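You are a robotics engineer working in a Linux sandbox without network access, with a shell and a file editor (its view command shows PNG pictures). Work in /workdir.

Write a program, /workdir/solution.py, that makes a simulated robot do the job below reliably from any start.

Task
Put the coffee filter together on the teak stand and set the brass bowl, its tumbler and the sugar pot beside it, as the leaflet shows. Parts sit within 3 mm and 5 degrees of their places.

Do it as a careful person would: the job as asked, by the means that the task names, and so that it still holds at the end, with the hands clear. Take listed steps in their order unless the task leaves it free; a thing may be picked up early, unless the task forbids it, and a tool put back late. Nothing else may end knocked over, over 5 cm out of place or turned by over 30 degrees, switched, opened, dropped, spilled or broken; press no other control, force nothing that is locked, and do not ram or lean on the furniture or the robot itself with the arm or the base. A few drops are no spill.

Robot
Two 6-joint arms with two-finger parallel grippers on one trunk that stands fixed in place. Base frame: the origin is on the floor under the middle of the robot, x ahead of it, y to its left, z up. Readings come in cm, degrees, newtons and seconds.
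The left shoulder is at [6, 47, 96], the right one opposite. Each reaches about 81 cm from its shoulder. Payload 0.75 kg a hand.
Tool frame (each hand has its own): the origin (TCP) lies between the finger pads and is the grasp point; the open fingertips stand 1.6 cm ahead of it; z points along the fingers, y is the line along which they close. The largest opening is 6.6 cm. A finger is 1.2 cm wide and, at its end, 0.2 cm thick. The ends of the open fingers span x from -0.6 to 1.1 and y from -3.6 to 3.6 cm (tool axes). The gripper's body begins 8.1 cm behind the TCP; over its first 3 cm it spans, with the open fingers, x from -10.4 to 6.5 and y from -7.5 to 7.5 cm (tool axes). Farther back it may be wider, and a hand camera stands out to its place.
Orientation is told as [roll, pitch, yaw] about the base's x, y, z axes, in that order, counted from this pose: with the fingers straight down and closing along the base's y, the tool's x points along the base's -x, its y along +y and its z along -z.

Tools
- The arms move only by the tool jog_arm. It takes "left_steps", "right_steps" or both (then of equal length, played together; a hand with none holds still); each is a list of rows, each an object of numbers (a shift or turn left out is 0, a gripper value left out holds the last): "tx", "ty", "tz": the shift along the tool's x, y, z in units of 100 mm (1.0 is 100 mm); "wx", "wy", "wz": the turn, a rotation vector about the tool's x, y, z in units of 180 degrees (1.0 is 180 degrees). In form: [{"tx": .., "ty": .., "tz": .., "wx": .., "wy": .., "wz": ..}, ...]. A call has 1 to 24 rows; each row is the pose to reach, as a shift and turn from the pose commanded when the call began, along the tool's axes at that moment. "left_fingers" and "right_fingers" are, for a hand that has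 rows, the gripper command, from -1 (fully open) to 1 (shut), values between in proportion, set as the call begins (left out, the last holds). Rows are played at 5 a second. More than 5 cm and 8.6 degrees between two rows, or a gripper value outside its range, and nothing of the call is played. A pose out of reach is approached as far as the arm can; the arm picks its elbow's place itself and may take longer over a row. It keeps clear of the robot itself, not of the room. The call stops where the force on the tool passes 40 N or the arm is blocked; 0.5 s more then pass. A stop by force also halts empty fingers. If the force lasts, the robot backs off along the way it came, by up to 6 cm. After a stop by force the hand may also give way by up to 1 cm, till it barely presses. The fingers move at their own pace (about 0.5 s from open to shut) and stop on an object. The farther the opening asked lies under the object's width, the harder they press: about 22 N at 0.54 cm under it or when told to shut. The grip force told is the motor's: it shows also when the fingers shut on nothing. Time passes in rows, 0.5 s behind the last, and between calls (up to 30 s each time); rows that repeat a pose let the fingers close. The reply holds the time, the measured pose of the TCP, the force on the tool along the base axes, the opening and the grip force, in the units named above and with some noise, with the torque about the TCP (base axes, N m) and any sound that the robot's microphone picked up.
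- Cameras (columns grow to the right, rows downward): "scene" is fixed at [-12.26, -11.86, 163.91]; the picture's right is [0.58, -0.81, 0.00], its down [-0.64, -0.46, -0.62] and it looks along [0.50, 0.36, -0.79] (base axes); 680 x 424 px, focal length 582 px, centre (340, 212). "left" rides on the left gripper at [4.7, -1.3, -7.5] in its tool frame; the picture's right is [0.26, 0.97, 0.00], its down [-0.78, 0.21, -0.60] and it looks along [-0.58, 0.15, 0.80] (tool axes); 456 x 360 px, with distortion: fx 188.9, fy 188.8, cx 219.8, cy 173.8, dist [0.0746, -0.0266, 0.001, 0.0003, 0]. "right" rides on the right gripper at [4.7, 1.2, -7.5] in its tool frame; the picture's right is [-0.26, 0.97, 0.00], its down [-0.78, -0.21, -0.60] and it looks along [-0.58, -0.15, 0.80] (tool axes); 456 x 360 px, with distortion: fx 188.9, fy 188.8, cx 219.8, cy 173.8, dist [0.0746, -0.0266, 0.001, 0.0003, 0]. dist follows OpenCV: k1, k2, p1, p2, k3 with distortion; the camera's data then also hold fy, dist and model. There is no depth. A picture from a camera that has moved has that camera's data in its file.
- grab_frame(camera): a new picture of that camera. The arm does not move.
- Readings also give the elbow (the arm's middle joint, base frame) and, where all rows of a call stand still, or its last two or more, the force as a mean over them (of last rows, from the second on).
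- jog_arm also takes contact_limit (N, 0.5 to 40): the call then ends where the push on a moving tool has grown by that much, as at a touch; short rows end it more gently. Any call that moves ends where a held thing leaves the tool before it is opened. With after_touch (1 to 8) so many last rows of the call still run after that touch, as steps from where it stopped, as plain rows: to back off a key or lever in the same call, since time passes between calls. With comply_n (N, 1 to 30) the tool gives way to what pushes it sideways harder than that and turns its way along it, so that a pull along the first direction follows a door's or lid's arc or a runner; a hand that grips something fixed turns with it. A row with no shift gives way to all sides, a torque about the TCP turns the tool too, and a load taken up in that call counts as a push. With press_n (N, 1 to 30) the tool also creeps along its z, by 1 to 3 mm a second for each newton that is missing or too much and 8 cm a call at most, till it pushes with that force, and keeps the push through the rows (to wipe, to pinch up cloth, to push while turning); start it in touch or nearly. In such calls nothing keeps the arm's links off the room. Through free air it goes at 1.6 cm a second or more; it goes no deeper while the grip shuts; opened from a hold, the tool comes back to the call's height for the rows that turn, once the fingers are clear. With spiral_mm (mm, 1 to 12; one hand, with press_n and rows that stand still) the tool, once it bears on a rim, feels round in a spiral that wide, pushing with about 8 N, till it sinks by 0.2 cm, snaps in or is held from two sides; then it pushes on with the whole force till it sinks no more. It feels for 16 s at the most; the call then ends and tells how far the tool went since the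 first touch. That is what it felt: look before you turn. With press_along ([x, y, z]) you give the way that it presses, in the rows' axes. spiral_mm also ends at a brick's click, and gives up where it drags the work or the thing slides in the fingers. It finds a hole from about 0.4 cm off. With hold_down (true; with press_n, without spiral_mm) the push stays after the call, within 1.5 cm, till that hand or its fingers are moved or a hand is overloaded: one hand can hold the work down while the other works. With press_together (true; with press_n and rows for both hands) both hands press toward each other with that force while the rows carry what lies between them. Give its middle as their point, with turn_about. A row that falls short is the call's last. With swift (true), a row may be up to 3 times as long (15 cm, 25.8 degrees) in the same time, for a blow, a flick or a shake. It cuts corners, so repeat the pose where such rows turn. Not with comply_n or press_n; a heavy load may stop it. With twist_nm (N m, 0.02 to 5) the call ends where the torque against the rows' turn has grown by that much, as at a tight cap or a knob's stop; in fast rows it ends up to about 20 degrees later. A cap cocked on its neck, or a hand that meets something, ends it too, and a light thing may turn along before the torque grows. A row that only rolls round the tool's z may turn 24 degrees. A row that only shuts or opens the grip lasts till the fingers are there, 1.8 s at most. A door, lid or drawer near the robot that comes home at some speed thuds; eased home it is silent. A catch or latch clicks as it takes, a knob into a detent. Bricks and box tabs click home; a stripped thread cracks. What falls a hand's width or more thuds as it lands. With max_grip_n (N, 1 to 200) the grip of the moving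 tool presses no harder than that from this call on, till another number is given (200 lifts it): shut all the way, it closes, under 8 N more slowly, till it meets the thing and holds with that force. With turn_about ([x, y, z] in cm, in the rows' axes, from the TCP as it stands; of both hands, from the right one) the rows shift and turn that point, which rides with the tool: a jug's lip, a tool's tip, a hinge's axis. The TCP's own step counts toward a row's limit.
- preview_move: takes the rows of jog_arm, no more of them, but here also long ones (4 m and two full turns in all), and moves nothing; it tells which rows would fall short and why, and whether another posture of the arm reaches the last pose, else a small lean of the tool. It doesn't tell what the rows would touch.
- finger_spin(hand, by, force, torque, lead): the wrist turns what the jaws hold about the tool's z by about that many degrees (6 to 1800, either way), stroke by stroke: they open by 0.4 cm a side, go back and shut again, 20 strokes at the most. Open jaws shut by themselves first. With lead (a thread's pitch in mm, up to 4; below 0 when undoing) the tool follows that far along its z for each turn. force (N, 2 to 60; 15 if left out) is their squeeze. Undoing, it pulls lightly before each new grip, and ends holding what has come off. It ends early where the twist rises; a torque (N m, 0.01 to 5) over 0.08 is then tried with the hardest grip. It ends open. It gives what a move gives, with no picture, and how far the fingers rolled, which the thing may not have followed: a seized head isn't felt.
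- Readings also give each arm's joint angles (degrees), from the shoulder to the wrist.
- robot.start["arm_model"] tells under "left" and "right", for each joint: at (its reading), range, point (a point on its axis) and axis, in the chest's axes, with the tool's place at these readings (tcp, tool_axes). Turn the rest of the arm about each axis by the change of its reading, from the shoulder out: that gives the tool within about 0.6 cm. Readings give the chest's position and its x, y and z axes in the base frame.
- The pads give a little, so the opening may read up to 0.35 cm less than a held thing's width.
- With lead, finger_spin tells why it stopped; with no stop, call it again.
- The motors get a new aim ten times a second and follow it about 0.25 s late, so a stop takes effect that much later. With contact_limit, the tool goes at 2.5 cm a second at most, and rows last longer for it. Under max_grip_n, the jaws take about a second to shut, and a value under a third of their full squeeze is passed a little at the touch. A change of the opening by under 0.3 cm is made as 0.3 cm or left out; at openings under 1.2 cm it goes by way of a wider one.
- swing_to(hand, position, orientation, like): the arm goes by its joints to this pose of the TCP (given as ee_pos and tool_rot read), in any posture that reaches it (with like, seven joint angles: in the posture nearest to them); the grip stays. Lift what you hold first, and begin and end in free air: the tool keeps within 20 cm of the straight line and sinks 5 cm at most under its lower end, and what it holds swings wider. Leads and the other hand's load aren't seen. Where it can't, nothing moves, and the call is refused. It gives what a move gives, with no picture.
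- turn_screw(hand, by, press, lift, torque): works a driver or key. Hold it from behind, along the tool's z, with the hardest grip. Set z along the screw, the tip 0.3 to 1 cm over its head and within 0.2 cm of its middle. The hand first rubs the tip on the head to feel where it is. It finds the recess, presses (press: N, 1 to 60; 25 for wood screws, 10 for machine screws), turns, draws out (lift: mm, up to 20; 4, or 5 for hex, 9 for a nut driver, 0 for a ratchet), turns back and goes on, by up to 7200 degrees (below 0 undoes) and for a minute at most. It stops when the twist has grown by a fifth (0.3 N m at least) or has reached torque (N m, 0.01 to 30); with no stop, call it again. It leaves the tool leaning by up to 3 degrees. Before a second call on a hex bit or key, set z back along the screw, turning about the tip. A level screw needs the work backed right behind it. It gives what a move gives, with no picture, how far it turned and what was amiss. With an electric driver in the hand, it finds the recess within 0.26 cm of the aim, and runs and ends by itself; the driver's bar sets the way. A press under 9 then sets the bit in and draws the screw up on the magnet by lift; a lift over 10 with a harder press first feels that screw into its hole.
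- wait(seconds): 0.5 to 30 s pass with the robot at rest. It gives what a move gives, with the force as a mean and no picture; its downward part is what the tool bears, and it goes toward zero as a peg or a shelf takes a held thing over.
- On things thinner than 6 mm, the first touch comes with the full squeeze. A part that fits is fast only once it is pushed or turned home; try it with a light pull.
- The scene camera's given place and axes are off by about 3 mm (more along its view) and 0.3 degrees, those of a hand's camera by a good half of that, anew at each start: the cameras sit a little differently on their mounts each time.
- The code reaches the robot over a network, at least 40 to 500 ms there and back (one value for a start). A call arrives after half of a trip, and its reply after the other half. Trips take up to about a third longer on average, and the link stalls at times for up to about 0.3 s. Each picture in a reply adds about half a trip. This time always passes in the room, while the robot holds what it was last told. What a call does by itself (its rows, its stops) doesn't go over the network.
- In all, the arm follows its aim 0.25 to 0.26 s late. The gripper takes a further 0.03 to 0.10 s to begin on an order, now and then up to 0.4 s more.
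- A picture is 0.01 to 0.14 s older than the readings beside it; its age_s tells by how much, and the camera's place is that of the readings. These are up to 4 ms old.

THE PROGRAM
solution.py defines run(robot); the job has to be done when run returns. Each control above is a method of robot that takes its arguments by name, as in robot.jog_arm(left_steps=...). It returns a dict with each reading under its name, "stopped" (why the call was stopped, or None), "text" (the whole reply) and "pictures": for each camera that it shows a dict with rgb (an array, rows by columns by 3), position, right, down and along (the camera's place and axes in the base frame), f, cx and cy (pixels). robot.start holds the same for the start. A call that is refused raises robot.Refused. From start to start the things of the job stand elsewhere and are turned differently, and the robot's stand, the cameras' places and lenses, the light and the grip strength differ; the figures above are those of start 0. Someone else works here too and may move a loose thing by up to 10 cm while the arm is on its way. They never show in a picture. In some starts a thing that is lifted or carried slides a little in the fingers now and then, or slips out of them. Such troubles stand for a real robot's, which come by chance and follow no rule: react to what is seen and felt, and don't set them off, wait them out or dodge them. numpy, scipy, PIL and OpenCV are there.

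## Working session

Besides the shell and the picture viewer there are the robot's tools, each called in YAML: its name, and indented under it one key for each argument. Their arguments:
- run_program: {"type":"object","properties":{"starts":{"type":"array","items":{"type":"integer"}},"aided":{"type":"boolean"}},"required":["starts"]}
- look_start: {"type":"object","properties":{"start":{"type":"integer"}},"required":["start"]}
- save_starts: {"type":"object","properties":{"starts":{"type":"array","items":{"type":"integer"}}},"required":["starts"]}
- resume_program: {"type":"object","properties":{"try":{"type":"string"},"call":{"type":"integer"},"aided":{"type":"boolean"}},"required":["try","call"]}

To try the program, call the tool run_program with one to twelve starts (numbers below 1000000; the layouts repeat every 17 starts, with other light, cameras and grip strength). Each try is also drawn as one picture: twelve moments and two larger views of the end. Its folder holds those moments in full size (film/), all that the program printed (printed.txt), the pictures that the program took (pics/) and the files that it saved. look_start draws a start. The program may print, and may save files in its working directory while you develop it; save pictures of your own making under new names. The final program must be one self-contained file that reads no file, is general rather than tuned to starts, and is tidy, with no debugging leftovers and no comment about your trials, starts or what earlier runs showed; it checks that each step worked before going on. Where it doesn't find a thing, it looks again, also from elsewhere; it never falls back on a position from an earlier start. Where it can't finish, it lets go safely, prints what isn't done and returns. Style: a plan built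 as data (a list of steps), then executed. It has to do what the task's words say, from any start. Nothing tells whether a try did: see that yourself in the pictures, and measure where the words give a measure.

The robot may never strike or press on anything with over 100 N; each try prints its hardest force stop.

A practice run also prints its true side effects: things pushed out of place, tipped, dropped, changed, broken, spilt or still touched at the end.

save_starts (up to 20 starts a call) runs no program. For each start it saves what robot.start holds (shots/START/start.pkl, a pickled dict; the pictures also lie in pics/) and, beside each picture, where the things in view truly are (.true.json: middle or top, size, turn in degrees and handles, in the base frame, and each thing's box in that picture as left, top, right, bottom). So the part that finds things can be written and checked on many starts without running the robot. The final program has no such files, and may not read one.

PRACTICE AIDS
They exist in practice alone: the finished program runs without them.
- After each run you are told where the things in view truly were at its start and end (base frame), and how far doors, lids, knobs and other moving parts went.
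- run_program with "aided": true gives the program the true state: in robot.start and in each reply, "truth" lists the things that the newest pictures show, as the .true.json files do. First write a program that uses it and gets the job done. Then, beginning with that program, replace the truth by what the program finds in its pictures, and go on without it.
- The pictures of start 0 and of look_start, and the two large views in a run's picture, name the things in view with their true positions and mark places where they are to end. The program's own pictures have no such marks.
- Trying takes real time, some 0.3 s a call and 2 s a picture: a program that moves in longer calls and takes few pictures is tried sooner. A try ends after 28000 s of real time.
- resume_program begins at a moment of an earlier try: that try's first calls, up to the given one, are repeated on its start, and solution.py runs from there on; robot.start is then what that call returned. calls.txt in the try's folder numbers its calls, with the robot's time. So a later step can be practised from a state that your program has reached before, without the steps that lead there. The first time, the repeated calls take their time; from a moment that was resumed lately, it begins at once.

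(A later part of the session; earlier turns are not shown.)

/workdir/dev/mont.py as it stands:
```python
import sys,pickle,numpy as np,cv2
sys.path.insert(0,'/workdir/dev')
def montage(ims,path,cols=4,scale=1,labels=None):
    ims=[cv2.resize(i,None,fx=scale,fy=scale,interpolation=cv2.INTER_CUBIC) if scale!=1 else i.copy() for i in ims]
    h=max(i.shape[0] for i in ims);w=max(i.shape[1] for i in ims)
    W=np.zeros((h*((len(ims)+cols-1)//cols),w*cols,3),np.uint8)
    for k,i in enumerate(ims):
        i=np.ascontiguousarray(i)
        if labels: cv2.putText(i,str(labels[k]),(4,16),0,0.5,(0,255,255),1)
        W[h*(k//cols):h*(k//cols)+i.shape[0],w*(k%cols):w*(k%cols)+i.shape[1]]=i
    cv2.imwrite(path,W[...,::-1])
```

```bash
cd /workdir; cat src/5_arm.py src/6_planning.py
```

```text
# --------------------------------------------------------------------------------------- arm

class Arm:
    """One arm, with running estimates of how it errs and of how its joints stick."""
    JOINTS = [0, 1, 3, 4, 5, 6]
    BASE, OFFSET, FLEX, PLAY, MOUNT = (slice(k, k + 6) for k in range(0, 30, 6))
    ERROR_SPREAD = np.array([1.5, 1.5, 0.7, 0.15, 0.15, 0.5,
                             1, 1, 1, 2.5, 2.5, 2.5,
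                             0, 0.15, 0.15, 0.5, 0.5, 0.5,
                             0.08, 0.08, 0.08, 0.12, 0.12, 0.12,
                             0.17, 0.17, 0.35, 0.2, 0.2, 0.2])
    FRICTION = np.array([0.3, 0.55, 0.38, 0.25, 0.15, 0.25])

    def __init__(self, robot, side):
        self.robot, self.side, self.sign = robot, side, 1 if side == 'left' else -1
        start = robot.start
        model, chest = start['arm_model'][side], np.array(start['chest position'])
        self.home, self.limits, pivots, axes = (np.array(model[key], float)[self.JOINTS]
                                                for key in ('at', 'range', 'point', 'axis'))
        self.pivots, self.axes = pivots + chest, axes / length(axes)[:, None]
        self.shoulder = self.pivots[1]
        self.home_tool = frame(model['tcp'] + chest, Rotation.from_matrix(
            np.transpose(model['tool_axes'])).as_matrix())
        self.errors, self.covariance = np.zeros(30), np.diag(self.ERROR_SPREAD ** 2)
        self.lead = np.c_[np.zeros((6, 2)), self.FRICTION]
        self.lead_covariance = np.tile(np.diag([0.15, 0.1, 0.08]) ** 2, (6, 1, 1))
        self.read(start)
        self.mount = inverse(self.reading) @ Picture(start['pictures'][side]).pose
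        self.parking = np.r_[self.shoulder + [19, -5 * self.sign, 14], 0, 0, 0]
        self.gate = np.r_[self.shoulder + [19, -20 * self.sign, 14], 0, 0, 0]
        self.last_seen, self.aim, self.held = self.joints, None, None
        self.mount_known = self.anchored = False

    def read(self, reply):
        self.reading = tool_frame(np.r_[reply[self.side + '_ee_pos'], reply[self.side + '_tool_rot']])
        self.opening = reply[self.side + '_opening']
        coarse = np.array(reply[self.side + '_joint angles'])[self.JOINTS]
        self.joints = self.solve(self.reading, coarse, lambda joints: self.chain(joints)[0])[0]

    def chain(self, joints):
        """The tool's frame, and the joints' pivots and axes, as the motors tell them."""
        link, pivots, axes = frame(np.zeros(joints.shape[:-1] + (3,))), [], []
        for k, (pivot, axis) in enumerate(zip(self.pivots, self.axes)):
            pivots.append(link[..., :3, :3] @ pivot + link[..., :3, 3])
            axes.append(link[..., :3, :3] @ axis)
            rotation = turn((joints[..., k:k + 1] - self.home[k]) * axis)
            link = link @ frame(pivot - rotation @ pivot, rotation)
        return link @ self.home_tool, np.stack(pivots, -2), np.stack(axes, -2)

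    def loads(self, joints):
        """Roughly the torque of gravity on each joint, in N m."""
        tool, pivots, axes = self.chain(joints)
        masses = ((0.8, pivots[..., 1:3, :].mean(-2), 1), (0.9, pivots[..., 3, :], 3),
                  (0.8, carry(tool, np.array([[-1.8, 0, -11]]))[..., 0, :], 5))
        return sum(-0.1 * mass * np.cross(axes, place[..., None, :] - pivots)[..., 2]
                   * (np.arange(6) <= last) for mass, place, last in masses)

    def tool(self, joints=None, errors=None):
        """Where the tool truly is."""
        joints = self.joints if joints is None else joints
        errors = self.errors if errors is None else errors
        bent = (joints + errors[..., self.OFFSET] + errors[..., self.PLAY]
                + errors[..., self.FLEX] * self.loads(joints))
        base = frame(self.shoulder) @ nudge(errors[..., self.BASE]) @ frame(-self.shoulder)
        return base @ self.chain(bent)[0]

    def camera_on_tool(self, errors):
        return self.mount @ nudge(errors[..., self.MOUNT])

    def camera(self, errors):
        return self.tool(errors=errors) @ self.camera_on_tool(errors)

    def pose(self):
        """The true pose, with the yaw counted on so that it tells how the wrist is wound."""
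        pose = tool_pose(self.tool())
        pose[5] += 360 * np.round((self.joints[5] - self.joints[0] - pose[5]) / 360)
        return pose

    def solve(self, targets, joints, forward):
        """Joint angles that bring `forward` to the targets, and how far it stays off."""
        for _ in range(25):
            now = forward(joints)
            miss = np.concatenate([targets[..., :3, 3] - now[..., :3, 3], 20 * np.radians(
                angles(targets[..., :3, :3] @ np.swapaxes(now[..., :3, :3], -1, -2)))], -1)
            if np.abs(miss).max() < 1e-3:
                break
            _, pivots, axes = self.chain(joints)
            rates = np.concatenate([np.cross(axes, now[..., None, :3, 3] - pivots), 20 * axes], -1)
            step = np.degrees(np.linalg.solve(rates @ np.swapaxes(rates, -1, -2) + 0.1 * np.eye(6),
                                              rates @ miss[..., None])[..., 0])
            joints = joints + step * 20 / np.maximum(20, np.abs(step).max(-1, keepdims=True))
        return joints, length(miss)

    def joints_for(self, poses):
        """Joint angles for true poses, and the room left to the nearest joint limit."""
        targets = tool_frame(poses)
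        wrist = targets[..., :3, 3] - 20 * targets[..., :3, 2] - self.shoulder
        waist = -bearing(wrist)
        guess = np.stack(np.broadcast_arrays(waist, 20, 70, 0, 80, waist + poses[..., 5]), -1)
        joints, miss = self.solve(targets, guess, self.tool)
        room = np.minimum(joints - self.limits[:, 0], self.limits[:, 1] - joints).min(-1)
        room = np.min([room, joints[..., 4] - 15, joints[..., 2] - 20], 0)
        return joints, np.where(miss < 0.02, room, -90)

    def anchor(self, camera):
        """Takes the likeliest errors that put the camera at this frame as a first estimate."""
        errors, noise = self.errors, np.diag(np.repeat([0.2, 0.4], 3) ** 2)
        for _ in range(3):
            misses = step_of(inverse(camera) @ self.camera(np.vstack([errors, errors + 1e-3 * np.eye(30)])))
            slopes = (misses[1:] - misses[0]).T / 1e-3
            errors = self.errors + self.covariance @ slopes.T @ np.linalg.solve(
                slopes @ self.covariance @ slopes.T + noise, slopes @ (errors - self.errors) - misses[0])
        self.errors = errors

    def doubt(self):
        """Takes back some trust in the estimate, so that a wrong one can be put right."""
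        spread = 0.2 * self.ERROR_SPREAD
        spread[self.MOUNT] = 0
        self.covariance, self.anchored = self.covariance + np.diag(spread ** 2), False

    def forget_play(self):
        """The play in the gears is taken up anew once the joints have moved."""
        keep = np.ones(30)
        keep[self.PLAY] = np.exp(-0.05 - np.abs(self.joints - self.last_seen).max() / 8)
        self.errors, self.last_seen = self.errors * keep, self.joints
        self.covariance = (self.covariance * np.outer(keep, keep)
                           + np.diag((1 - keep ** 2) * self.ERROR_SPREAD ** 2))

    def take_over(self):
        """Commands the pose where the arm stands, so that later rows count from a known one."""
        pose = tool_pose(self.reading)
        like = np.insert(self.joints, 2, 0.0)
        self.aim = self.reading
        with suppress(self.robot.Refused):
            self.read(self.robot.swing_to(hand=self.side, position=pose[:3].tolist(),
                                          orientation=pose[3:].tolist(), like=like.tolist()))

    def play(self, aims, opening=None):
        """Plays commanded frames as rows."""
        for first in range(0, len(aims), 24):
            steps = step_of(inverse(self.aim) @ aims[first:first + 24]) / np.repeat([10, 180], 3)
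            order = {self.side + '_steps': [dict(zip(('tx', 'ty', 'tz', 'wx', 'wy', 'wz'), row))
                                            for row in steps.tolist()]}
            if opening is not None:
                order[self.side + '_fingers'] = float(np.clip(1 - opening / 3.3, -1, 1))
            reply = self.robot.jog_arm(**order)
            self.aim = aims[first:first + 24][-1]
            self.read(reply)
            if reply['stopped'] or 'out of reach' in reply['text']:
                self.take_over()
                raise Trouble(f"the {self.side} arm was stopped: {reply['stopped']}")

    def grip(self, opening):
        if self.aim is None:
            self.take_over()
        self.play(np.array([self.aim] * 4), opening)

    def move(self, *waypoints, pace=3.0, free=True, opening=None):
        """Follows straight lines through true poses, leading each joint by its sag and friction."""
        if self.aim is None:
            self.take_over()
        poses = spaced([self.pose(), *waypoints], pace)
        joints, room = self.joints_for(poses)
        if room.min() < -12 or (np.clip(joints, *self.limits.T) != joints).any():
            raise Trouble(f'the {self.side} arm does not reach')
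        strides = np.diff(np.vstack([self.joints, joints]), axis=0)
        heading = np.clip(strides / 0.08, -1, 1)
        terms = np.stack([self.loads(joints), np.ones_like(joints), heading], -1)
        aims = joints + (terms * self.lead).sum(-1)
        before = self.joints
        self.play(self.chain(np.vstack([aims, aims[-1:]]))[0], opening)
        if free:
            self.learn_lead(terms[-1], aims[-1] - self.joints, np.abs(joints[-1] - before))

    def settle(self, target, tolerance, tries, point=(0, 0, 0)):
        """Repeats a small move until a point of the tool is where it should be; tells the miss."""
        for _ in range(tries):
            self.move(target, pace=1.5)
            miss = length(((self.tool() - tool_frame(target)) @ [*point, 1])[:3] * [1, 1, 0.6])
            if miss < tolerance:
                break
        return miss

    def lower(self, target, height):
        """Goes down from a height to just under a pose, in stages, and no farther once caught."""
        for level in np.linspace(height, -0.2, int(np.ceil((height + 0.2) / 1.6)) + 1)[1:]:
            self.move(raised(target, level), pace=0.4, free=False)
            if self.pose()[2] > target[2] + level + 0.6:
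                break

    def learn_lead(self, terms, lead, travel):
        for k in np.flatnonzero(travel > 0.1):
            covariance = self.lead_covariance[k] + np.diag([0, 0.02, 0.01]) ** 2
            noise = 0.15 + 0.03 * min(travel.max(), 10)
            gain = covariance @ terms[k] / (terms[k] @ covariance @ terms[k] + noise ** 2)
            self.lead[k] += gain * np.clip(lead[k] - terms[k] @ self.lead[k], -0.8, 0.8)
            self.lead_covariance[k] = covariance - np.outer(gain, terms[k] @ covariance)


def spaced(waypoints, pace):
    """Poses along the waypoints, `pace` cm or twice as many degrees apart, easing in and out."""
    waypoints = np.array(waypoints, float)
    legs = np.diff(waypoints, axis=0)
    rows = np.maximum(length(legs[:, :3]), length(legs[:, 3:]) / 2) / pace
    poses = []
    for start, leg, count in zip(waypoints, legs, rows):
        ends = [0.2, 0.7] if count > 1.5 else []
        middle = np.linspace(0.7 * bool(ends), count - 0.7 * bool(ends),
                             1 + int(np.ceil(count - 1.4 * bool(ends))))[1:]
        shares = np.r_[ends, middle, [count - 0.2, count] if ends else []] / max(count, 1e-9)
        poses += [start + share * leg for share in (shares if len(shares) else [1])]
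    return np.array(poses)


# ---------------------------------------------------------------------------------- planning

Grasp = namedtuple('Grasp', 'cost arm hold yaw')

HAND = np.array([[x, y, -9.7, 1.7] for x in (-1.4, 1.4) for y in (-6, -3, 0, 3, 6)]
                + [[4.8, y, -8.9, 1.9] for y in (-1.3, 1.3)]
                + [[-8.3, 0, -10.8, 2.4], [-7.5, 0, -13, 2.4], [-4.5, 0, -12, 2.4],
                   [0, 0, -13.5, 4], [0, 0, -17, 3.5], [0, 0, -20, 3.5]])
FINGER = np.array([[0.3, 0.1, 1.2, 0.5], [0.3, 0.4, -0.2, 0.75], [0.4, 0.8, -1.8, 1.1],
                   [0.4, 1.1, -3.5, 1.5], [0.7, 1.4, -5.8, 2.1]])


def planned_hold(part, lean, side):
    """The part's frame in the tool's when it is gripped with this lean, on this side."""
    grip = part.grip
    axes = tool_frame([0, 0, 0, -side * grip.roll, lean, 0])[:3, :3]
    across = axes[:, 1] * [1, 1, 0] / length(axes[:2, 1])
    contact = grip.height * UP + side * (part.radius - grip.width / 2) * across
    return inverse(frame(contact - axes @ grip.contact, axes))


def holding_poses(hold, place, yaws):
    """Tool poses at these yaws that have the held part upright with its foot on the place."""
    pose = tool_pose(inverse(hold))
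    yaws = np.asarray(yaws, float)
    poses = np.zeros(yaws.shape + (6,)) + pose
    poses[..., :3] = place + turn((yaws - pose[5])[..., None] * UP) @ pose[:3]
    poses[..., 5] = yaws
    return poses


class Space:
    """The room that the hand has among the parts.

    The leaflet and tall kitchen things stand behind and to the left of the working area, so the
    hand keeps within that area or above them, as far as it can.
    """
    TALL, PLATFORM_TOP, PLATFORM_FRONT = 28.0, 83.0, 23.0

    def __init__(self, stand, bodies):
        self.stand, self.bodies = stand, bodies
        places = carry(inverse(stand.pose), np.array([body.place for body in bodies.values()]))
        self.back = STAND.half_depth + 2.5
        self.left = max(places[:, 1].max() + 3.5, STAND.half_width + 9)
        self.front = min(places[:, 0].min(), -12) - 5

    def judge(self, arm, poses, opening, touching=None, hold=None):
        """For each pose: room to the joint limits, gap to things, and overhang out of the area.

        The fingers may touch what stands at the place `touching`; `hold` is a carried body.
        """
        joints, room = arm.joints_for(poses)
        tools, pivots = tool_frame(poses), arm.chain(joints)[1]
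        balls = np.vstack([(FINGER + [0, opening / 2, 0, 0]) * [1, side, 1, 1] for side in (-1, 1)]
                          + [HAND])
        if hold:
            balls = np.vstack([balls, np.c_[carry(hold.pose, ring(hold.shape.radius, 0, 10)), np.zeros(11)]])
        forearm = np.moveaxis(np.linspace(pivots[..., 4, :], pivots[..., 2, :], 7)[1:], 0, -2)
        centres = np.concatenate([carry(tools, balls[:, :3]), forearm], -2)
        radii = np.r_[balls[:, 3], np.full(6, 3.0)]
        x, y, z = np.moveaxis(carry(inverse(self.stand.pose), centres), -1, 0)
        gaps = [z, length(np.maximum(0, np.stack([np.abs(x) - STAND.half_depth,
                                                  np.abs(y) - STAND.half_width, z - STAND.height], -1))),
                np.maximum(centres[..., 0] - self.PLATFORM_FRONT, centres[..., 2] - self.PLATFORM_TOP)]
        for part, body in self.bodies.items():
            offset = centres - body.place
            gaps.append(np.hypot(np.maximum(0, length(offset[..., :2]) - part.radius),
                                 np.maximum(0, offset[..., 2] - part.height)))
            if touching is not None and length((body.place - touching)[:2]) < 1.5:
                gaps[-1][..., :2 * len(FINGER)] = 9
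        gaps = np.min(gaps, 0)
        if touching is not None:
            gaps[..., :2 * len(FINGER)] += 0.5
        beyond = np.maximum(x - self.back, np.minimum(y - self.left, x - self.front))
        overhang = np.minimum(beyond, self.TALL - z) + radii
        return room, (gaps - radii).min(-1), np.maximum(0, overhang.max(-1))

    def best_yaw(self, arm, hold, part, place, rise, opening, squareness):
        """The lowest cost of holding the part at a place and `rise` above it, and its yaw."""
        yaws = bearing(place - arm.shoulder) + np.arange(-120, 121, 10)
        heights = np.linspace([0], [max(rise, part.clearance)], 3)
        column = raised(holding_poses(hold, place, yaws), heights)
        room, gap, overhang = self.judge(arm, column, opening, place)
        room, gap, overhang = room.min(0), gap.min(0), overhang.max(0)
        askew = yaws - angles(self.stand.pose[:3, :3])[2]
        costs = (100 * (room < 3) + 0.1 * np.maximum(0, 12 - room)
                 + 100 * (gap < 0.1) + 2 * np.maximum(0, 1.5 - gap) ** 2
                 + overhang + 0.5 * overhang ** 2 + squareness * (askew / 45) ** 2)
        return costs.min(), yaws[costs.argmin()]

    def best_grasp(self, arms, part, goal, rise):
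        """The cheapest grasp that serves both where the part is and at its goal, if any."""
        grasps, grip, place = [], part.grip, self.bodies[part].place
        sides = (-1, 1) if grip.kind == 'wall' else (0,)
        for arm, lean, side in itertools.product(arms, range(10, -41, -5), sides):
            hold = planned_hold(part, lean, side)
            cost, yaw = self.best_yaw(arm, hold, part, place, HOVER, grip.gape, 0.1)
            if cost < 100:
                cost += self.best_yaw(arm, hold, part, goal, rise, grip.slack, 0.5)[0]
            grasps.append(Grasp(cost + (lean / 25) ** 2, arm, hold, yaw))
        return min(grasps, key=lambda grasp: grasp.cost)

    def route(self, arm, goal, opening):
        """Waypoints to a pose, as low and as direct as the things on the way allow."""
        start = arm.pose()
        _, gaps, overhangs = self.judge(arm, np.array([start, goal]), opening, hold=arm.held)
        floor, options = max(start[2], goal[2]), []
        for height, inward in itertools.product(np.arange(floor, max(floor, 111) + 0.1, 2.5), (0, 4, 9)):
            ends = np.array([start, goal])
            outward = ends[:, :2] - arm.shoulder[:2]
            ends[:, :2] -= inward * outward / length(outward)[:, None]
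            ends[:, 2] = height
            room, gap, overhang = self.judge(arm, spaced([start, *ends, goal], 2), opening, hold=arm.held)
            fault = (100 * (room.min() < 2) + 5 * max(0, min(2, *gaps) - 0.2 - gap.min())
                     + 3 * max(0, overhang.max() - overhangs.max() - 0.2))
            options.append((fault + 0.01 * (height + inward), [*ends, goal]))
            if fault == 0:
                break
        return min(options, key=lambda option: option[0])[1]
```

```bash
cd /workdir; cat src/7_workplace.py
```

```text
# --------------------------------------------------------------------------------- workplace

class Workplace:
    """What is known of the table, and the ways of looking that keep it up to date."""
    # Viewpoints as (arm, x and y from the stand's middle, height, yaw).
    SURVEY = [(1, -7, -14, 30, 0), (1, -7, 0, 27, 20), (0, -7, 12, 30, 0), (0, -7, -4, 27, -20),
              (0, -14, 16, 31, 25), (0, 0, 8, 33, -40), (1, -14, -18, 31, -25), (1, 0, -8, 33, 40)]
    # Spreads of the pose: of the stand, which slides easily, and of parts.
    CREEP = [0.06, 0.06, 0, 0, 0, 0.15]
    STANDING = [0.4, 0.4, 0.02, 0, 0, 0]
    PERCHED = [0.3, 0.3, 0.3, 3, 3, 0]
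    SEATED = [0.05, 0.05, 0.02, 0, 0, 0]

    def __init__(self, robot):
        self.robot = robot
        self.arms = [Arm(robot, 'left'), Arm(robot, 'right')]
        self.stand, self.space, self.working = None, None, None
        self.bodies, self.seated = {}, set()

    def grab(self, camera):
        return Picture(self.robot.grab_frame(camera=camera)['pictures'][camera])

    def snap(self, arm):
        """A picture from the hand, placed by the arm's estimate and with the fingers masked."""
        picture, fingers = self.grab(arm.side), Fingers(arm.opening)
        arm.forget_play()
        if arm.opening > WIDE_OPEN - 0.1 and not arm.mount_known:
            fit = EdgeFit(picture, fingers, lambda errors: inverse(arm.camera_on_tool(errors)))
            result = fit.solve(arm.errors, arm.covariance)
            if fit.match > 0.45:
                (arm.errors, arm.covariance), arm.mount_known = result, True
        for finger, side in enumerate((-1, 1)):
            for hull in fingers.hulls(side):
                picture.hide(carry(inverse(arm.camera_on_tool(arm.errors)), hull), finger)
        picture.pose = arm.camera(arm.errors)
        return picture

    def measure(self, arm, picture, parts=()):
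        """Fits the load, the stand and the parts, which corrects the arm too; returns the fits."""
        bodies = [body for body in (arm.held, self.stand) if body]
        bodies += [self.bodies[part] for part in parts]
        spreads = np.concatenate([body.spread for body in bodies])
        values = np.r_[arm.errors, np.zeros(len(spreads))]
        covariance = block_diag(arm.covariance, np.diag(spreads ** 2))

        def pose(values, body):
            if body not in bodies:
                return body.pose
            return body.moved(values[..., 30 + 6 * bodies.index(body):][..., :6])

        def view(values, body):
            if body is arm.held:
                return inverse(arm.camera_on_tool(values[..., :30])) @ pose(values, body)
            seen = inverse(arm.camera(values[..., :30]))
            if body.shape in self.seated:
                seen = seen @ pose(values, self.stand) @ inverse(self.stand.pose)
            return seen @ pose(values, body)

        fits = {}
        for body in bodies:
            blockers = [(other.shape, view(values, other))
                        for other in (arm.held, *self.bodies.values()) if other not in (None, body)]
            fit = fits[body.shape] = EdgeFit(picture, body.shape, partial(view, body=body),
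                                             blockers, body if body is arm.held else None)
            result = fit.solve(values, covariance)
            if fit.match > 0.4:
                values, covariance = result
        arm.errors, arm.covariance = values[:30], covariance[:30, :30]
        picture.pose = arm.camera(arm.errors)
        for body in bodies:
            if body is not self.stand:
                body.pose = pose(values, body)
        self.shift_stand(pose(values, self.stand))
        return fits

    def shift_stand(self, pose):
        for part in self.seated:
            self.bodies[part].pose = pose @ inverse(self.stand.pose) @ self.bodies[part].pose
        self.stand.pose = pose

    def draw_back(self, arm):
        """Brings the hand from wherever it starts to its parking place, keeping it high."""
        outward = arm.pose()[:2] - arm.shoulder[:2]
        near = arm.parking.copy()
        near[:2] = arm.shoulder[:2] + 22 * outward / length(outward)
        near[5] = bearing(outward) / 2
        arm.move(near, arm.parking, opening=WIDE_OPEN)

    def go(self, arm, goal, opening=None):
        """Travels to a pose over the table, with the other arm out of the way."""
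        if self.working is not arm:
            self.park()
            self.working = arm
            arm.move(arm.gate, opening=opening)
        waypoints = self.space.route(arm, goal, opening or arm.opening) if self.space else [goal]
        arm.move(*waypoints, pace=2.5 if arm.held else 3.0, opening=opening)

    def park(self):
        arm = self.working
        if arm:
            self.go(arm, arm.gate)
            arm.move(arm.parking)
            self.working = None

    def view(self, arm, place, height, yaw=0):
        """A picture of the place from as steeply above as the arm reaches, clear of the fingers."""
        pitches, shares = np.mgrid[10:-50:-10, 1:0.4:-0.1].T.reshape(-1, 2).T
        poses = np.array([[0, 0, TABLE + height, 0, pitch, yaw] for pitch in pitches], float)
        tools = tool_frame(poses)
        eyes, sights = (tools @ arm.mount)[:, :3, 3], tools[:, :3, :3] @ [-0.21, 0, 1]
        poses[:, :2] = (arm.shoulder + np.outer(shares, place - arm.shoulder)
                        - eyes - sights * (place[2] - eyes[:, 2:]) / sights[:, 2:])[:, :2]
        self.go(arm, poses[(arm.joints_for(poses)[1] > 6).argmax()], WIDE_OPEN)
        return self.snap(arm)

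    def stand_in(self, picture, spread=(1, 1, 1, 3, 3, 3)):
        """The stand's pose as a picture shows it, or None."""
        best, room = (0.55, None), inverse(picture.pose)
        for _, guess in stand_guesses(picture)[:3]:
            blockers = [(part, room @ guess @ inverse(self.stand.pose) @ body.pose
                         if part in self.seated else room @ body.pose)
                        for part, body in self.bodies.items()]
            fit = EdgeFit(picture, STAND, lambda steps: room @ guess @ nudge(steps), blockers)
            step, _ = fit.solve(np.zeros(6), np.diag(spread) ** 2)
            if fit.count > 120 and fit.match > best[0]:
                best = (fit.match, guess @ nudge(step))
        return best[1]

    def find_stand(self):
        """Finds the stand with the scene camera or, failing that, with a hand's."""
        pose = self.stand_in(self.grab('scene'), [1, 1, 0, 0, 0, 3])
        for arm, (x, y) in itertools.product(self.arms, ((46, 8), (52, 0), (42, 20), (42, -12))):
            if pose is None:
                pose = self.stand_in(self.view(arm, np.array([x, y * arm.sign, TABLE + 3]), 32))
        if pose is None:
            raise Trouble('the stand is not to be seen')
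        self.stand = Body(STAND, flat_on_table(pose), self.CREEP)

    def locate(self, arm, picture):
        """Finds from the stand where a picture was taken; tells whether that worked."""
        seen = None if arm.anchored else self.stand_in(picture)
        if seen is not None:
            ends = np.array([[0, -STAND.half_width, 0], [0, STAND.half_width, 0]])
            moved = length(carry(seen, ends) - carry(self.stand.pose, ends)).max()
            if self.space and moved > 2:
                self.shift_stand(flat_on_table(seen))
            arm.anchor(self.stand.pose @ inverse(seen) @ picture.pose)
        arm.anchored = self.measure(arm, picture)[STAND].match > 0.5
        return arm.anchored

    def recognise(self, pictures, parts):
        """Places the parts where the pictures agree on them, the surest first; returns the rest."""
        x, y, _ = np.moveaxis(carry(inverse(self.stand.pose), TopView.points(0)), -1, 0)
        on_stand = (np.abs(x) < STAND.half_depth) & (np.abs(y) < STAND.half_width)
        maps = {part: np.where(on_stand, joint_likeness(pictures, part, STAND.height),
                               joint_likeness(pictures, part, 0)) for part in parts}
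        taken = [body for part, body in self.bodies.items() if part not in parts]
        while maps:
            for (part, scores), body in itertools.product(maps.items(), taken):
                apart = 0.7 * (part.radius + body.shape.radius)
                scores[length(TopView.grid - body.place[:2]) < apart] = -1
            part = max(maps, key=lambda part: maps[part].max() - part.sure)
            if maps[part].max() < part.sure:
                break
            cell = np.unravel_index(maps.pop(part).argmax(), on_stand.shape)
            level, spread = (STAND.height, self.PERCHED) if on_stand[cell] else (0, self.STANDING)
            self.bodies[part] = Body(part, frame(TopView.points(level)[cell]), spread)
            taken = [self.bodies[part]]
        return list(maps)

    def survey(self, parts):
        """Looks from one viewpoint after the other until all the parts are recognised."""
        pictures, missing = [], parts
        for count, (side, x, y, height, yaw) in enumerate(self.SURVEY):
            arm = self.arms[side]
            picture = self.view(arm, carry(self.stand.pose, np.array([[x, y, 3]]))[0], height, yaw)
            if self.locate(arm, picture):
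                pictures.append(picture)
            if count % 2 and count > 2 and len(pictures) > 1:
                missing = self.recognise(pictures, parts)
                if not missing and all(arm.anchored for arm in self.arms):
                    break
        note('survey', len(pictures), [part.name for part in missing])
        if len(pictures) < 2:
            self.stand = None if self.space is None else self.stand
            raise Trouble('the stand is not to be seen from the hands')
        self.space = Space(self.stand, self.bodies)
```

```bash
cd /workdir; cat src/8_job.py
```

```text
# --------------------------------------------------------------------------------------- job

class Job(Workplace):
    """Carries out a plan, looking round anew and trying again after every setback."""
    SETBACKS = 6
    # Where a part is tried, from the middle of its seat, until it goes in.
    TRIALS = [np.zeros(3), np.zeros(3), *ring(0.15, 0, 4)[:-1]]

    def __init__(self, robot, plan):
        super().__init__(robot)
        self.plan, self.lifted, self.origin = plan, set(), None

    def goal(self, step):
        """Where the part's foot is to end: a seat that doesn't guide it counts only by half."""
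        y = STAND.recesses[step.recess][0]
        place = carry(self.stand.pose, np.array([[0, y, step.level]]))[0]
        if step.seat:
            place[:2] += (1 if step.depth else 0.5) * (self.bodies[step.seat].place - place)[:2]
        return place

    def rise(self, step):
        """How far above its goal a part is first held, clear of its seat's rim."""
        rim = self.bodies[step.seat].place[2] + step.seat.height if step.seat else 0
        return max(rim - self.goal(step)[2], step.depth) + 2.5

    def fits_seat(self, step, pose):
        off = pose[:3, 3] - self.goal(step)
        if length(off) < 2: note('   off', off, tilt_of(pose))
        return (abs(off[2]) < max(0.28, 0.12 * step.depth) and tilt_of(pose) < 3.5
                and length(off[:2]) < (0.35 if step.depth else 0.17))

    def sight(self, arm, part):
        """Measures a part that should lie under the hand."""
        body = self.bodies[part]
        expected = body.place
        fits = self.measure(arm, self.snap(arm), [part])
        note('sight', part.name, told(fits), body.place, length(body.place - expected))
        if fits[part].match < 0.42 or length(body.place - expected) > 1:
            raise Trouble(f'the {part.name} is not where it was')

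    def approve(self, step):
        """Counts a part that was just sighted as seated if it is."""
        part, body = step.part, self.bodies[step.part]
        middle = body.place + part.rings[0][1] * (body.pose[:3, 2] - UP)
        if self.fits_seat(step, frame(middle, body.pose[:3, :3])):
            self.bodies[part] = Body(part, frame(np.r_[middle[:2], self.goal(step)[2]]), self.SEATED)
            self.seated.add(part)
        return part in self.seated

    def check_load(self, arm, step=None):
        """Measures how the part sits in the hand and, at a step's goal, where the hand is."""
        part = arm.held.shape
        if abs(arm.opening - part.grip.width) > 0.4:
            raise Trouble(f'the {part.name} is not properly in the hand')
        fits = self.measure(arm, self.snap(arm), [step.seat] if step and step.seat else [])
        now = arm.tool() @ arm.held.pose
        note('load', told(fits), now[:3, 3], tilt_of(now), arm.held.place, arm.opening)
        if fits[part].refuted:
            raise Trouble(f'the {part.name} is not seen in the hand')
        if step and fits[STAND].refuted:
            raise Trouble('the stand is not where it was')
        return now

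    def grasp_pose(self, part, grasp, height):
        body = self.bodies[part]
        foot = body.place + part.grip.height * (body.pose[:3, 2] - UP)
        return holding_poses(grasp.hold, foot + height * UP, grasp.yaw)

    def reach_for(self, step):
        """Chooses a grasp and brings the open fingers just over the part, measuring it twice."""
        part = step.part
        if part not in self.bodies:
            raise Trouble(f'the {part.name} is not to be seen')
        grasp = self.space.best_grasp(self.arms, part, self.goal(step), self.rise(step))
        note('grasp', part.name, grasp.cost, grasp.arm.side, self.grasp_pose(part, grasp, 0))
        if grasp.cost > 100:
            raise Trouble(f'no grasp serves for the {part.name}')
        self.go(grasp.arm, self.grasp_pose(part, grasp, HOVER), WIDE_OPEN)
        self.sight(grasp.arm, part)
        grasp.arm.settle(self.grasp_pose(part, grasp, part.clearance), 0.15, 2)
        self.sight(grasp.arm, part)
        return grasp

    def pick_up(self, part, grasp):
        arm, grip, target = grasp.arm, part.grip, self.grasp_pose(part, grasp, 0)
        arm.grip(grip.gape)
        arm.settle(raised(target, part.clearance), 0.1, 2)
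        miss = arm.settle(target, 0.12, 3)
        note('at grasp', miss)
        if miss > 0.5:
            raise Trouble(f'the fingers did not get round the {part.name}')
        arm.grip(0)
        if abs(arm.opening - grip.width) > 0.4:
            raise Trouble(f'the fingers did not close on the {part.name}')
        held = inverse(arm.tool()) @ tool_frame(target) @ grasp.hold
        held[1, 3] = grasp.hold[1, 3]
        arm.held, self.origin = Body(part, held, grip.play, grip.contact), arm.pose()
        del self.bodies[part]
        self.lifted.add(part)
        arm.move(raised(arm.pose(), 2.0), pace=1.0)
        self.check_load(arm)

    def put_down(self, arm, step):
        part, held, rise = step.part, arm.held, self.rise(step)
        cost, yaw = self.space.best_yaw(arm, held.pose, part, self.goal(step), rise, part.grip.slack, 0.5)
        if cost > 100:
            raise Trouble(f'the {part.name} cannot be set down as it is held')

        def over(offset):
            return holding_poses(held.pose, self.goal(step) + offset, yaw)

        self.go(arm, over(rise * UP))
        self.check_load(arm, step)
        drift, start = np.zeros(3), step.depth + 0.35
        for trial in self.TRIALS:
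            aim = trial * bool(step.depth) - drift
            arm.settle(over(aim + start * UP), 0.15, 2, held.place)
            self.check_load(arm, step)
            miss = arm.settle(over(aim + start * UP), 0.06, 6, held.place)
            arm.lower(over(aim), start)
            now = self.check_load(arm, step)
            note('seat', miss, aim)
            if self.fits_seat(step, now):
                return
            drift = 0.5 * np.clip(now[:3, 3] - self.goal(step) - aim, -0.2, 0.2) * [1, 1, 0]
        raise Trouble(f'the {part.name} does not go into its seat')

    def let_go(self, arm, part):
        """Opens the fingers a little and lifts them clear of the part."""
        if arm.held and arm.opening > 0.15:
            self.bodies[part] = Body(part, frame((arm.tool() @ arm.held.pose)[:3, 3]), self.PERCHED)
        arm.grip(max(part.grip.slack, arm.opening))
        arm.held = None
        if arm.pose()[2] < TABLE + 20:
            arm.move(raised(arm.pose(), part.clearance), pace=1.5)

    def place(self, step):
        """One step of the plan."""
        grasp = self.reach_for(step)
        if not self.approve(step):
            self.pick_up(step.part, grasp)
            self.put_down(grasp.arm, step)
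            self.let_go(grasp.arm, step.part)
            self.sight(grasp.arm, step.part)
            if not self.approve(step):
                raise Trouble(f'the {step.part.name} does not sit right')

    def view_goal(self, step):
        """A picture from straight over a step's goal, and the arm that took it."""
        goal, arm = self.goal(step), self.working or self.arms[0]
        if length((goal - arm.shoulder)[:2]) > 66:
            arm = min(self.arms, key=lambda arm: length(goal - arm.shoulder))
        picture = self.view(arm, goal + step.part.height * UP, 25)
        self.locate(arm, picture)
        return arm, picture

    def found_at_goal(self, step):
        """Looks for a part at its goal, seated or not."""
        part, (arm, picture) = step.part, self.view_goal(step)
        near = length(TopView.grid - self.goal(step)[:2]) < 1.5
        scores = np.where(near, joint_likeness([picture], part, step.level), -1)
        note('inspect', part.name, arm.anchored, scores.max())
        if not arm.anchored or scores.max() < 0.75 * part.sure:
            return False
        cell = np.unravel_index(scores.argmax(), scores.shape)
        self.bodies[part] = Body(part, frame(TopView.points(step.level)[cell]), self.PERCHED)
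        return True

    def free_hand(self, part):
        """Sets what is still in the hand back where it came from, and draws the fingers up."""
        arm = self.working
        if arm and arm.held and arm.opening > 0.15:
            self.go(arm, raised(self.origin, 2.5))
            arm.lower(self.origin, 2.5)
        if arm:
            self.let_go(arm, part)

    def look_round(self, step):
        """Finds out how everything stands, at the start and after a setback at this step."""
        self.free_hand(step.part)
        if self.stand is None:
            for arm in self.arms[::-1]:
                self.draw_back(arm)
            self.working = None
            self.find_stand()
        for arm in self.arms:
            arm.doubt()
        if step.part not in self.lifted or not self.found_at_goal(step):
            self.survey([step.part for step in self.undone()])

    def undone(self):
        return [step for step in self.plan if step.part not in self.seated]

    def final_check(self):
        """Looks once more at the topmost part in each recess."""
        for step in reversed({step.recess: step for step in self.plan}.values()):
            fits = self.measure(*self.view_goal(step), [step.part])
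            note('final', told(fits))
            if fits[step.part].refuted:
                self.seated.remove(step.part)
                raise Trouble(f'the {step.part.name} is no longer in its place')

    def carry_out(self):
        setbacks, unsure, step = Counter(), True, self.plan[0]
        while self.undone() and setbacks[step] < self.SETBACKS:
            step = self.undone()[0]
            try:
                if unsure:
                    self.look_round(step)
                unsure = False
                self.place(step)
                if not self.undone():
                    self.final_check()
            except (Trouble, self.robot.Refused) as trouble:
                print(f'Setback: {trouble}')
                note('SETBACK', trouble)
                setbacks[step] += 1
                unsure = True
        try:
            if self.undone():
                self.free_hand(step.part)
            self.park()
        except (Trouble, self.robot.Refused) as trouble:
            print(f'The hand could not be drawn clear: {trouble}')
        undone = ', '.join(step.part.name for step in self.undone())
        print(f'Not done: {undone}' if undone else 'All parts are in their places.')


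def told(fits):
    return ' '.join(f'{shape.name[:5]} {fit.match:.2f}/{fit.count}' for shape, fit in fits.items())


def note(*items):
    print(*(np.round(item, 2) if isinstance(item, (float, np.ndarray)) else item for item in items))


def run(robot):
    Job(robot, PLAN).carry_out()
```

```bash
cd /workdir; ls; ls dev; cat dev/build.sh dev/logger.py dev/lib.py dev/ed.py; ls tries 2>/dev/null | tail -20
```

```text
dev
pics
runs
shots
solution.py
src
start0
a5.py
a6.py
base.py
bench.py
build.sh
c1.py
calib.py
cases
collect.py
crop.py
e1.py
e2.py
e3.py
e4.py
e5.py
ed.py
ev.py
f1.py
f2.py
fing.pkl
g1.py
g2.py
g3.py
g4.py
g5.py
g6.py
g7.py
h1.py
lib.py
logger.py
m7.py
m8.py
mask0.pkl
mont.py
mounts.pkl
poses4.pkl
rp.py
sets.pkl
slides.py
src_v1
t1.py
t2.py
t3.py
t4.py
t5.py
t6.py
t7.py
t8.py
vis0.py
x1.py
z1.py
#!/bin/bash
cd /workdir; cat src/[0-9]*.py "$@" > solution.py; python -c "import ast;ast.parse(open('solution.py').read())"

import pickle as _pk, traceback as _tb
class _Log:
    def __init__(s, robot):
        s._r=robot; s.start=robot.start; s.Refused=robot.Refused; s.calls=[]
    def __getattr__(s, name):
        def call(**kw):
            try: r=getattr(s._r,name)(**kw)
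            except s.Refused as e:
                s.calls.append((name,kw,{'refused':str(e)})); raise
            k=dict(r); k['pictures']={c:{a:b for a,b in p.items() if a!='rgb'} for c,p in r.get('pictures',{}).items()}
            s.calls.append((name,kw,k)); return r
        return call
_run=run
_notes=[]; _LOG=[]
def note(*items): _notes.append(f'{len(_LOG[0].calls)} '+' '.join(str(np.round(i,2) if isinstance(i,(float,np.ndarray)) else i) for i in items))
np.set_printoptions(suppress=True,linewidth=200)
def run(robot):
    log=_Log(robot); _LOG.append(log)
    try: _run(log)
    except Exception: print(_tb.format_exc())
    finally: open('notes.txt','w').write('\n'.join(_notes)); _pk.dump(dict(start=robot.start,calls=log.calls),open('log.pkl','wb'))
import glob,pickle,sys,json
sys.path.insert(0,'/workdir/dev')
from mont import montage
for f in sorted(glob.glob('/workdir/src/[0-9]*.py')): exec(compile(open(f).read(),f,'exec'))
PARTS=[st.part for st in PLAN]
NAMES=dict(zip(PARTS,['empty lower pot','upper coffee pot','coffee plunger','filter lid','brass bowl','brass tumbler','sugar pot']))
np.set_printoptions(precision=2,suppress=True,linewidth=200)
_solve=EdgeFit.solve
def _keep(self,values,cov):
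    out=_solve(self,values,cov); self.v0,self.c0,self.out=values,cov,out; return out
EdgeFit.solve=_keep
def overlay(fits,s=2,gamma=.7):
    fits=list(fits.values()) if isinstance(fits,dict) else [fits]; p=fits[0].picture
    im=cv2.resize(((p.rgb/255.)**gamma*255*(0.6+0.4*p.clear.min(-1)[...,None])).astype('uint8'),None,fx=s,fy=s,interpolation=cv2.INTER_CUBIC)
    for fit in fits:
        root=np.zeros((len(fit.v0),1)); fit.linearise(fit.out[0],root)
        if not len(fit.at): continue
        fit.refine(1.5,np.zeros(1))
        for u,k in zip(fit.at,fit.support):
            cv2.circle(im,tuple(((u+0.5)*s-0.5).round().astype(int)),1,(0,255,0) if k>0 else (255,0,255),-1)
    return im
def things(t):
    t=t['things'] if isinstance(t,dict) else t
    return {x['name']:x for x in t}
def load(run):
    d=run if run.startswith('/') else glob.glob(f'/workdir/runs/{run}')[0]
    D=pickle.load(open(d+'/log.pkl','rb')); D['dir']=d
    return D
def pic_data(D,i):
    name,kw,r=D['calls'][i]; c=kw['camera']; p=dict(r['pictures'][c]); k=sum(x[0]=='grab_frame' for x in D['calls'][:i]); p['rgb']=cv2.imread(sorted(glob.glob(D['dir']+'/pics/*.png'),key=lambda f:int(f.split('/')[-1].split('_')[0]))[3+k])[...,::-1].copy(); return p
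class End(BaseException): pass
class Replay:
    class Refused(Exception): pass
    def __init__(s,run): s.D=load(run); s.start=s.D['start']; s.i=0
    def __getattr__(s,name):
        def call(**kw):
            if s.i>=len(s.D['calls']): raise End('log ends')
            n,k,r=s.D['calls'][s.i]
            if n!=name: raise End(f'diverged at {s.i}: {n} vs {name}')
            r=dict(r)
            if n=='grab_frame': r['pictures']={k['camera']:pic_data(s.D,s.i)}
            s.i+=1
            if 'refused' in r: raise s.Refused(r['refused'])
            return r
        return call
def sub(f,a,b):
    import glob
    f=glob.glob(f'/workdir/src/{f}_*.py')[0] if isinstance(f,int) else f
    s=open(f).read(); assert s.count(a)==1,(f,a,s.count(a)); open(f,'w').write(s.replace(a,b))
```

```bash
cd /workdir; cat dev/rp.py dev/crop.py dev/ev.py dev/slides.py
```

```text
"""python rp.py RUN [-o] [-n] [call[:x0,y0,x1,y1] ...]: replays a run (its own code with -o), prints notes with call numbers (-n), overlays of the measure() at those calls"""
import sys
from lib import *
import lib
args=[a for a in sys.argv[1:] if a[0]!='-']
R=Replay(args[0]); want={int(a.split(':')[0]):a.partition(':')[2] for a in args[1:]}
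if '-o' in sys.argv:
    ns={'__name__':'x'}; exec(open(R.D['dir']+'/solution.py').read().split('import pickle as _pk')[0],ns)
    _s=ns['EdgeFit'].solve
    def keep(self,values,cov):
        out=_s(self,values,cov); self.v0,self.c0,self.out=values,cov,out; return out
    ns['EdgeFit'].solve=keep
else: ns=vars(lib)
def note(*items):
    if '-n' in sys.argv: print(R.i,*(np.round(i,2) if isinstance(i,(float,np.ndarray)) else i for i in items))
ns['note']=note
W=ns['Workplace']; _m=W.measure; ims=[]; labels=[]
def measure(self,arm,picture,*a,**k):
    shift=self.shift_stand; pend=[]
    keep=[(b,b.pose) for b in (arm.held,self.stand,*self.bodies.values()) if b]
    fits=_m(self,arm,picture,*a,**k)
    if R.i in want:
        now=[(b,b.pose) for b,_ in keep]
        for b,p in keep: b.pose=p
        im=overlay(fits,3)
        for b,p in now: b.pose=p
        if want[R.i]:
            x0,y0,x1,y1=(3*int(v) for v in want[R.i].split(',')); im=im[y0:y1,x0:x1]
        s=min(684/im.shape[1],540/im.shape[0]); im=cv2.resize(im,None,fx=s,fy=s,interpolation=cv2.INTER_AREA)
        o=np.zeros((540,684,3),'uint8'); o[:im.shape[0],:im.shape[1]]=im; ims.append(o); labels.append(str(R.i))
        t=R.D['calls'][R.i-1][2].get('truth')
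        if t and '-t' in sys.argv: print({k:(v['centre'],v['tilt']) for k,v in things(t).items() if k in NAMES.values() or 'stand' in k})
    if want and R.i>=max(want): raise End('done')
    return fits
W.measure=measure
try: ns['run'](R)
except End as e: print(e)
if ims: montage(ims,'/workdir/pics/rp.png',cols=min(2,len(ims)),labels=labels)
"""python crop.py run  call:x0,y0,x1,y1 ... -> pics/crop.png"""
from lib import *
D=load(sys.argv[1]); ims=[]; labels=[]
for a in sys.argv[2:]:
    i,_,b=a.partition(':'); im=pic_data(D,int(i)-1)['rgb']
    if b:
        x0,y0,x1,y1=map(int,b.split(',')); im=im[y0:y1,x0:x1]
    s=min(600/im.shape[1],480/im.shape[0])
    im=cv2.resize(((im/255.)**.6*255).astype('uint8'),None,fx=s,fy=s,interpolation=cv2.INTER_CUBIC)
    o=np.zeros((480,600,3),'uint8'); o[:im.shape[0],:im.shape[1]]=im; ims.append(o); labels.append(i)
montage(ims,'/workdir/pics/crop.png',cols=3 if len(ims)>4 else 2,labels=labels)
"""python ev.py RUN [from to]: per call: arm pose, opening and true changes"""
from lib import *
D=load(sys.argv[1]); lo,hi=(map(int,sys.argv[2:4]) if len(sys.argv)>2 else (0,0))
last={k:v for k,v in things(D['start']['truth']).items()}
short=lambda k:k.split()[-1] if 'pot' not in k else k.split()[-2 if 'empty' in k else 0]
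for i,(n,kw,r) in enumerate(D['calls'],1):
    ch=[]
    for k,v in things(r.get('truth') or []).items():
        if 'round' in k: continue
        if k in last and (length(np.subtract(v['centre'],last[k]['centre']))>.15 or abs(v.get('tilt',0)-last[k].get('tilt',0))>2):
            if lo<=i<=hi or k not in NAMES.values(): ch.append(f"{short(k)}{v['centre']}t{v.get('tilt')}y{v['yaw']:.0f}")
            last[k]=v
        last.setdefault(k,v)
    s=kw.get('hand') or kw.get('camera') or ('left' if 'left_steps' in kw else 'right')
    if lo<=i<=hi or ch:
        print(i,n[:4],s[0],*([r[s+'_ee_pos'],np.round(r[s+'_tool_rot']).astype(int),r[s+'_opening'],'F%.0f'%length(r[s+'_contact_force'])] if s+'_ee_pos' in r else []),*ch,(r.get('stopped') or '')[:60])
"""python slides.py GLOB: in-hand motion of the parts from the truth"""
from lib import *
import os
for d in sorted(sum([glob.glob('/workdir/runs/'+g) for g in sys.argv[1:]],[])):
    D=load(d); last={}; out=[]; lifts=0
    if not D['start'].get('truth'): continue
    prev=things(D['start']['truth'])
    for i,(n,kw,r) in enumerate(D['calls'],1):
        if n!='jog_arm' or 'truth' not in r: continue
        s='left' if 'left_steps' in kw else 'right'; T=tool_frame(np.r_[r[s+'_ee_pos'],r[s+'_tool_rot']]); now=things(r['truth'])
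        if kw.get(s+'_fingers')==1:
            name=min([k for k in NAMES.values() if k in now],key=lambda k:length(np.array(now[k]['centre'])+[0,0,1]-T[:3,3])); last[s]=(name,None); lifts+=1; z0=now[name]['centre'][2]
        elif s+'_fingers' in kw: last.pop(s,None)
        if s in last and last[s][0] in now:
            name,p0=last[s]; p=carry(inverse(T),np.array([now[name]['centre']]))[0]
            if p0 is not None and (length(p-p0[0])>.45 or abs(now[name]['tilt']-p0[1])>4):
                out.append(f"\n   {i} {name} moved {(T[:3,:3]@(p-p0[0])).round(1)} tilt {p0[1]}->{now[name]['tilt']} open {r[s+'_opening']} rows {len(kw[s+'_steps'])} lifted {r[s+'_ee_pos'][2]-p0[2]:.1f} {(r['stopped'] or '')[:18]}")
            last[s]=(name,(p,now[name]['tilt'],r[s+'_ee_pos'][2]))
            if r['stopped']: last.pop(s)
    print(os.path.basename(d),lifts,*out[:5],end='\n' if out else '; ')
```

```bash
cd /workdir/dev; export OMP_NUM_THREADS=1 OPENBLAS_NUM_THREADS=1; ls ../runs | tail -20; ls ../runs/016_start109; python slides.py '016_start109' '016_start110' '016_start111' '015_start11' '014_start11' '011_start6'; grep -n -i "setback" ../runs/016_start1{09,10,11}/notes.txt ../runs/015_start11/notes.txt | head -40
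```

```text
014_start6
014_start7
015_start10
015_start11
015_start2
015_start6
015_start7
015_start8
016_start101
016_start102
016_start103
016_start104
016_start105
016_start106
016_start107
016_start108
016_start109
016_start110
016_start111
016_start112
calls.txt
film
film.png
log.pkl
notes.txt
pics
printed.txt
solution.py
011_start6 3 
   78 coffee plunger moved [  0.4   0.  -11.4] tilt 0->0 open 0.0 rows 19 lifted 9.5 stopped in row 6 (
014_start11 13 
   80 coffee plunger moved [ 0. -0. -1.] tilt 0->0 open 1.22 rows 19 lifted 14.2 
015_start11 7 
   200 sugar pot moved [-9.  -4.1 -3.9] tilt 0->90 open 0.0 rows 12 lifted 2.5 stopped in row 9 (
016_start109 5 
   31 empty lower pot moved [ 0.2 -0.6  0.4] tilt 0->0 open 5.68 rows 17 lifted 2.4  
   53 upper coffee pot moved [ 0.6 -0.4  0.3] tilt 0->1 open 5.72 rows 19 lifted 7.5  
   133 brass bowl moved [-1.2 -2.2 -3.7] tilt 1->51 open 0.36 rows 15 lifted 4.2  
   135 brass bowl moved [-1.8 -1.1 -0.3] tilt 51->75 open 0.18 rows 15 lifted -0.3 
016_start110 6 
   29 empty lower pot moved [ 0.2 -0.4  0.2] tilt 0->0 open 5.63 rows 16 lifted 2.1  
   53 upper coffee pot moved [ 0.6 -0.1  0.3] tilt 0->0 open 5.7 rows 20 lifted 7.2  
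   75 coffee plunger moved [0.6 0.3 0.1] tilt 0->0 open 1.23 rows 20 lifted 13.6  
   99 filter lid moved [0.6 0.3 0. ] tilt 0->0 open 1.65 rows 21 lifted 13.7  
   158 brass tumbler moved [-1.2 -4.6 -2.1] tilt 1->73 open 0.14 rows 18 lifted 5.7 
016_start111 3 
   31 empty lower pot moved [ 0.7 -0.4 -2.4] tilt 0->0 open 5.65 rows 14 lifted 2.4  
   33 empty lower pot moved [-0.5  0.1 -0.1] tilt 0->0 open 5.65 rows 14 lifted -1.7  
   65 empty lower pot moved [ 0.1 -0.4 -0. ] tilt 0->0 open 5.63 rows 15 lifted 2.3  
   87 upper coffee pot moved [  4.6  -4.4 -10. ] tilt 0->90 open 0.0 rows 21 lifted 7.3 stopped in row 8 (
../runs/016_start109/notes.txt:56:SETBACK the brass bowl is not seen in the hand
../runs/016_start109/notes.txt:57:SETBACK the right arm was stopped: stopped in row 13 (right hand): the force on the tool passed its limit at 40 N (the readings are from after the stop); the commanded pose is now the measured one
../runs/016_start109/notes.txt:58:SETBACK the right arm was stopped: stopped in row 12 (right hand): the force on the tool passed its limit at 40 N (the readings are from after the stop); the commanded pose is now the measured one
../runs/016_start109/notes.txt:59:SETBACK the right arm was stopped: stopped in row 6 (right hand): the force on the tool passed its limit at 40 N (the readings are from after the stop); the commanded pose is now the measured one
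../runs/016_start109/notes.txt:60:SETBACK the right arm was stopped: stopped in row 12 (right hand): the force on the tool passed its limit at 40 N (the readings are from after the stop); the commanded pose is now the measured one
../runs/016_start109/notes.txt:61:SETBACK the right arm was stopped: stopped in row 11 (right hand): the force on the tool passed its limit at 44 N (the readings are from after the stop); the commanded pose is now the measured one
../runs/016_start110/notes.txt:67:SETBACK the brass tumbler is not properly in the hand
../runs/016_start110/notes.txt:71:SETBACK the brass tumbler is not where it was
../runs/016_start110/notes.txt:75:SETBACK the brass tumbler is not where it was
../runs/016_start110/notes.txt:79:SETBACK the brass tumbler is not where it was
../runs/016_start110/notes.txt:83:SETBACK the brass tumbler is not where it was
../runs/016_start110/notes.txt:87:SETBACK the brass tumbler is not where it was
../runs/016_start111/notes.txt:8:SETBACK the lower pot is not seen in the hand
../runs/016_start111/notes.txt:28:SETBACK the left arm was stopped: stopped in row 8 (left hand): the held thing left the tool; the commanded pose is now the measured one
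../runs/016_start111/notes.txt:31:SETBACK the upper pot is not to be seen
../runs/016_start111/notes.txt:34:SETBACK the upper pot is not to be seen
../runs/016_start111/notes.txt:37:SETBACK the upper pot is not to be seen
../runs/016_start111/notes.txt:40:SETBACK the upper pot is not to be seen
../runs/016_start111/notes.txt:43:SETBACK the upper pot is not to be seen
../runs/015_start11/notes.txt:79:SETBACK the right arm was stopped: stopped in row 9 (right hand): the held thing left the tool; the commanded pose is now the measured one
../runs/015_start11/notes.txt:82:SETBACK the sugar pot is not to be seen
../runs/015_start11/notes.txt:85:SETBACK the sugar pot is not to be seen
../runs/015_start11/notes.txt:88:SETBACK the sugar pot is not to be seen
../runs/015_start11/notes.txt:91:SETBACK the sugar pot is not to be seen
../runs/015_start11/notes.txt:94:SETBACK the sugar pot is not to be seen
```

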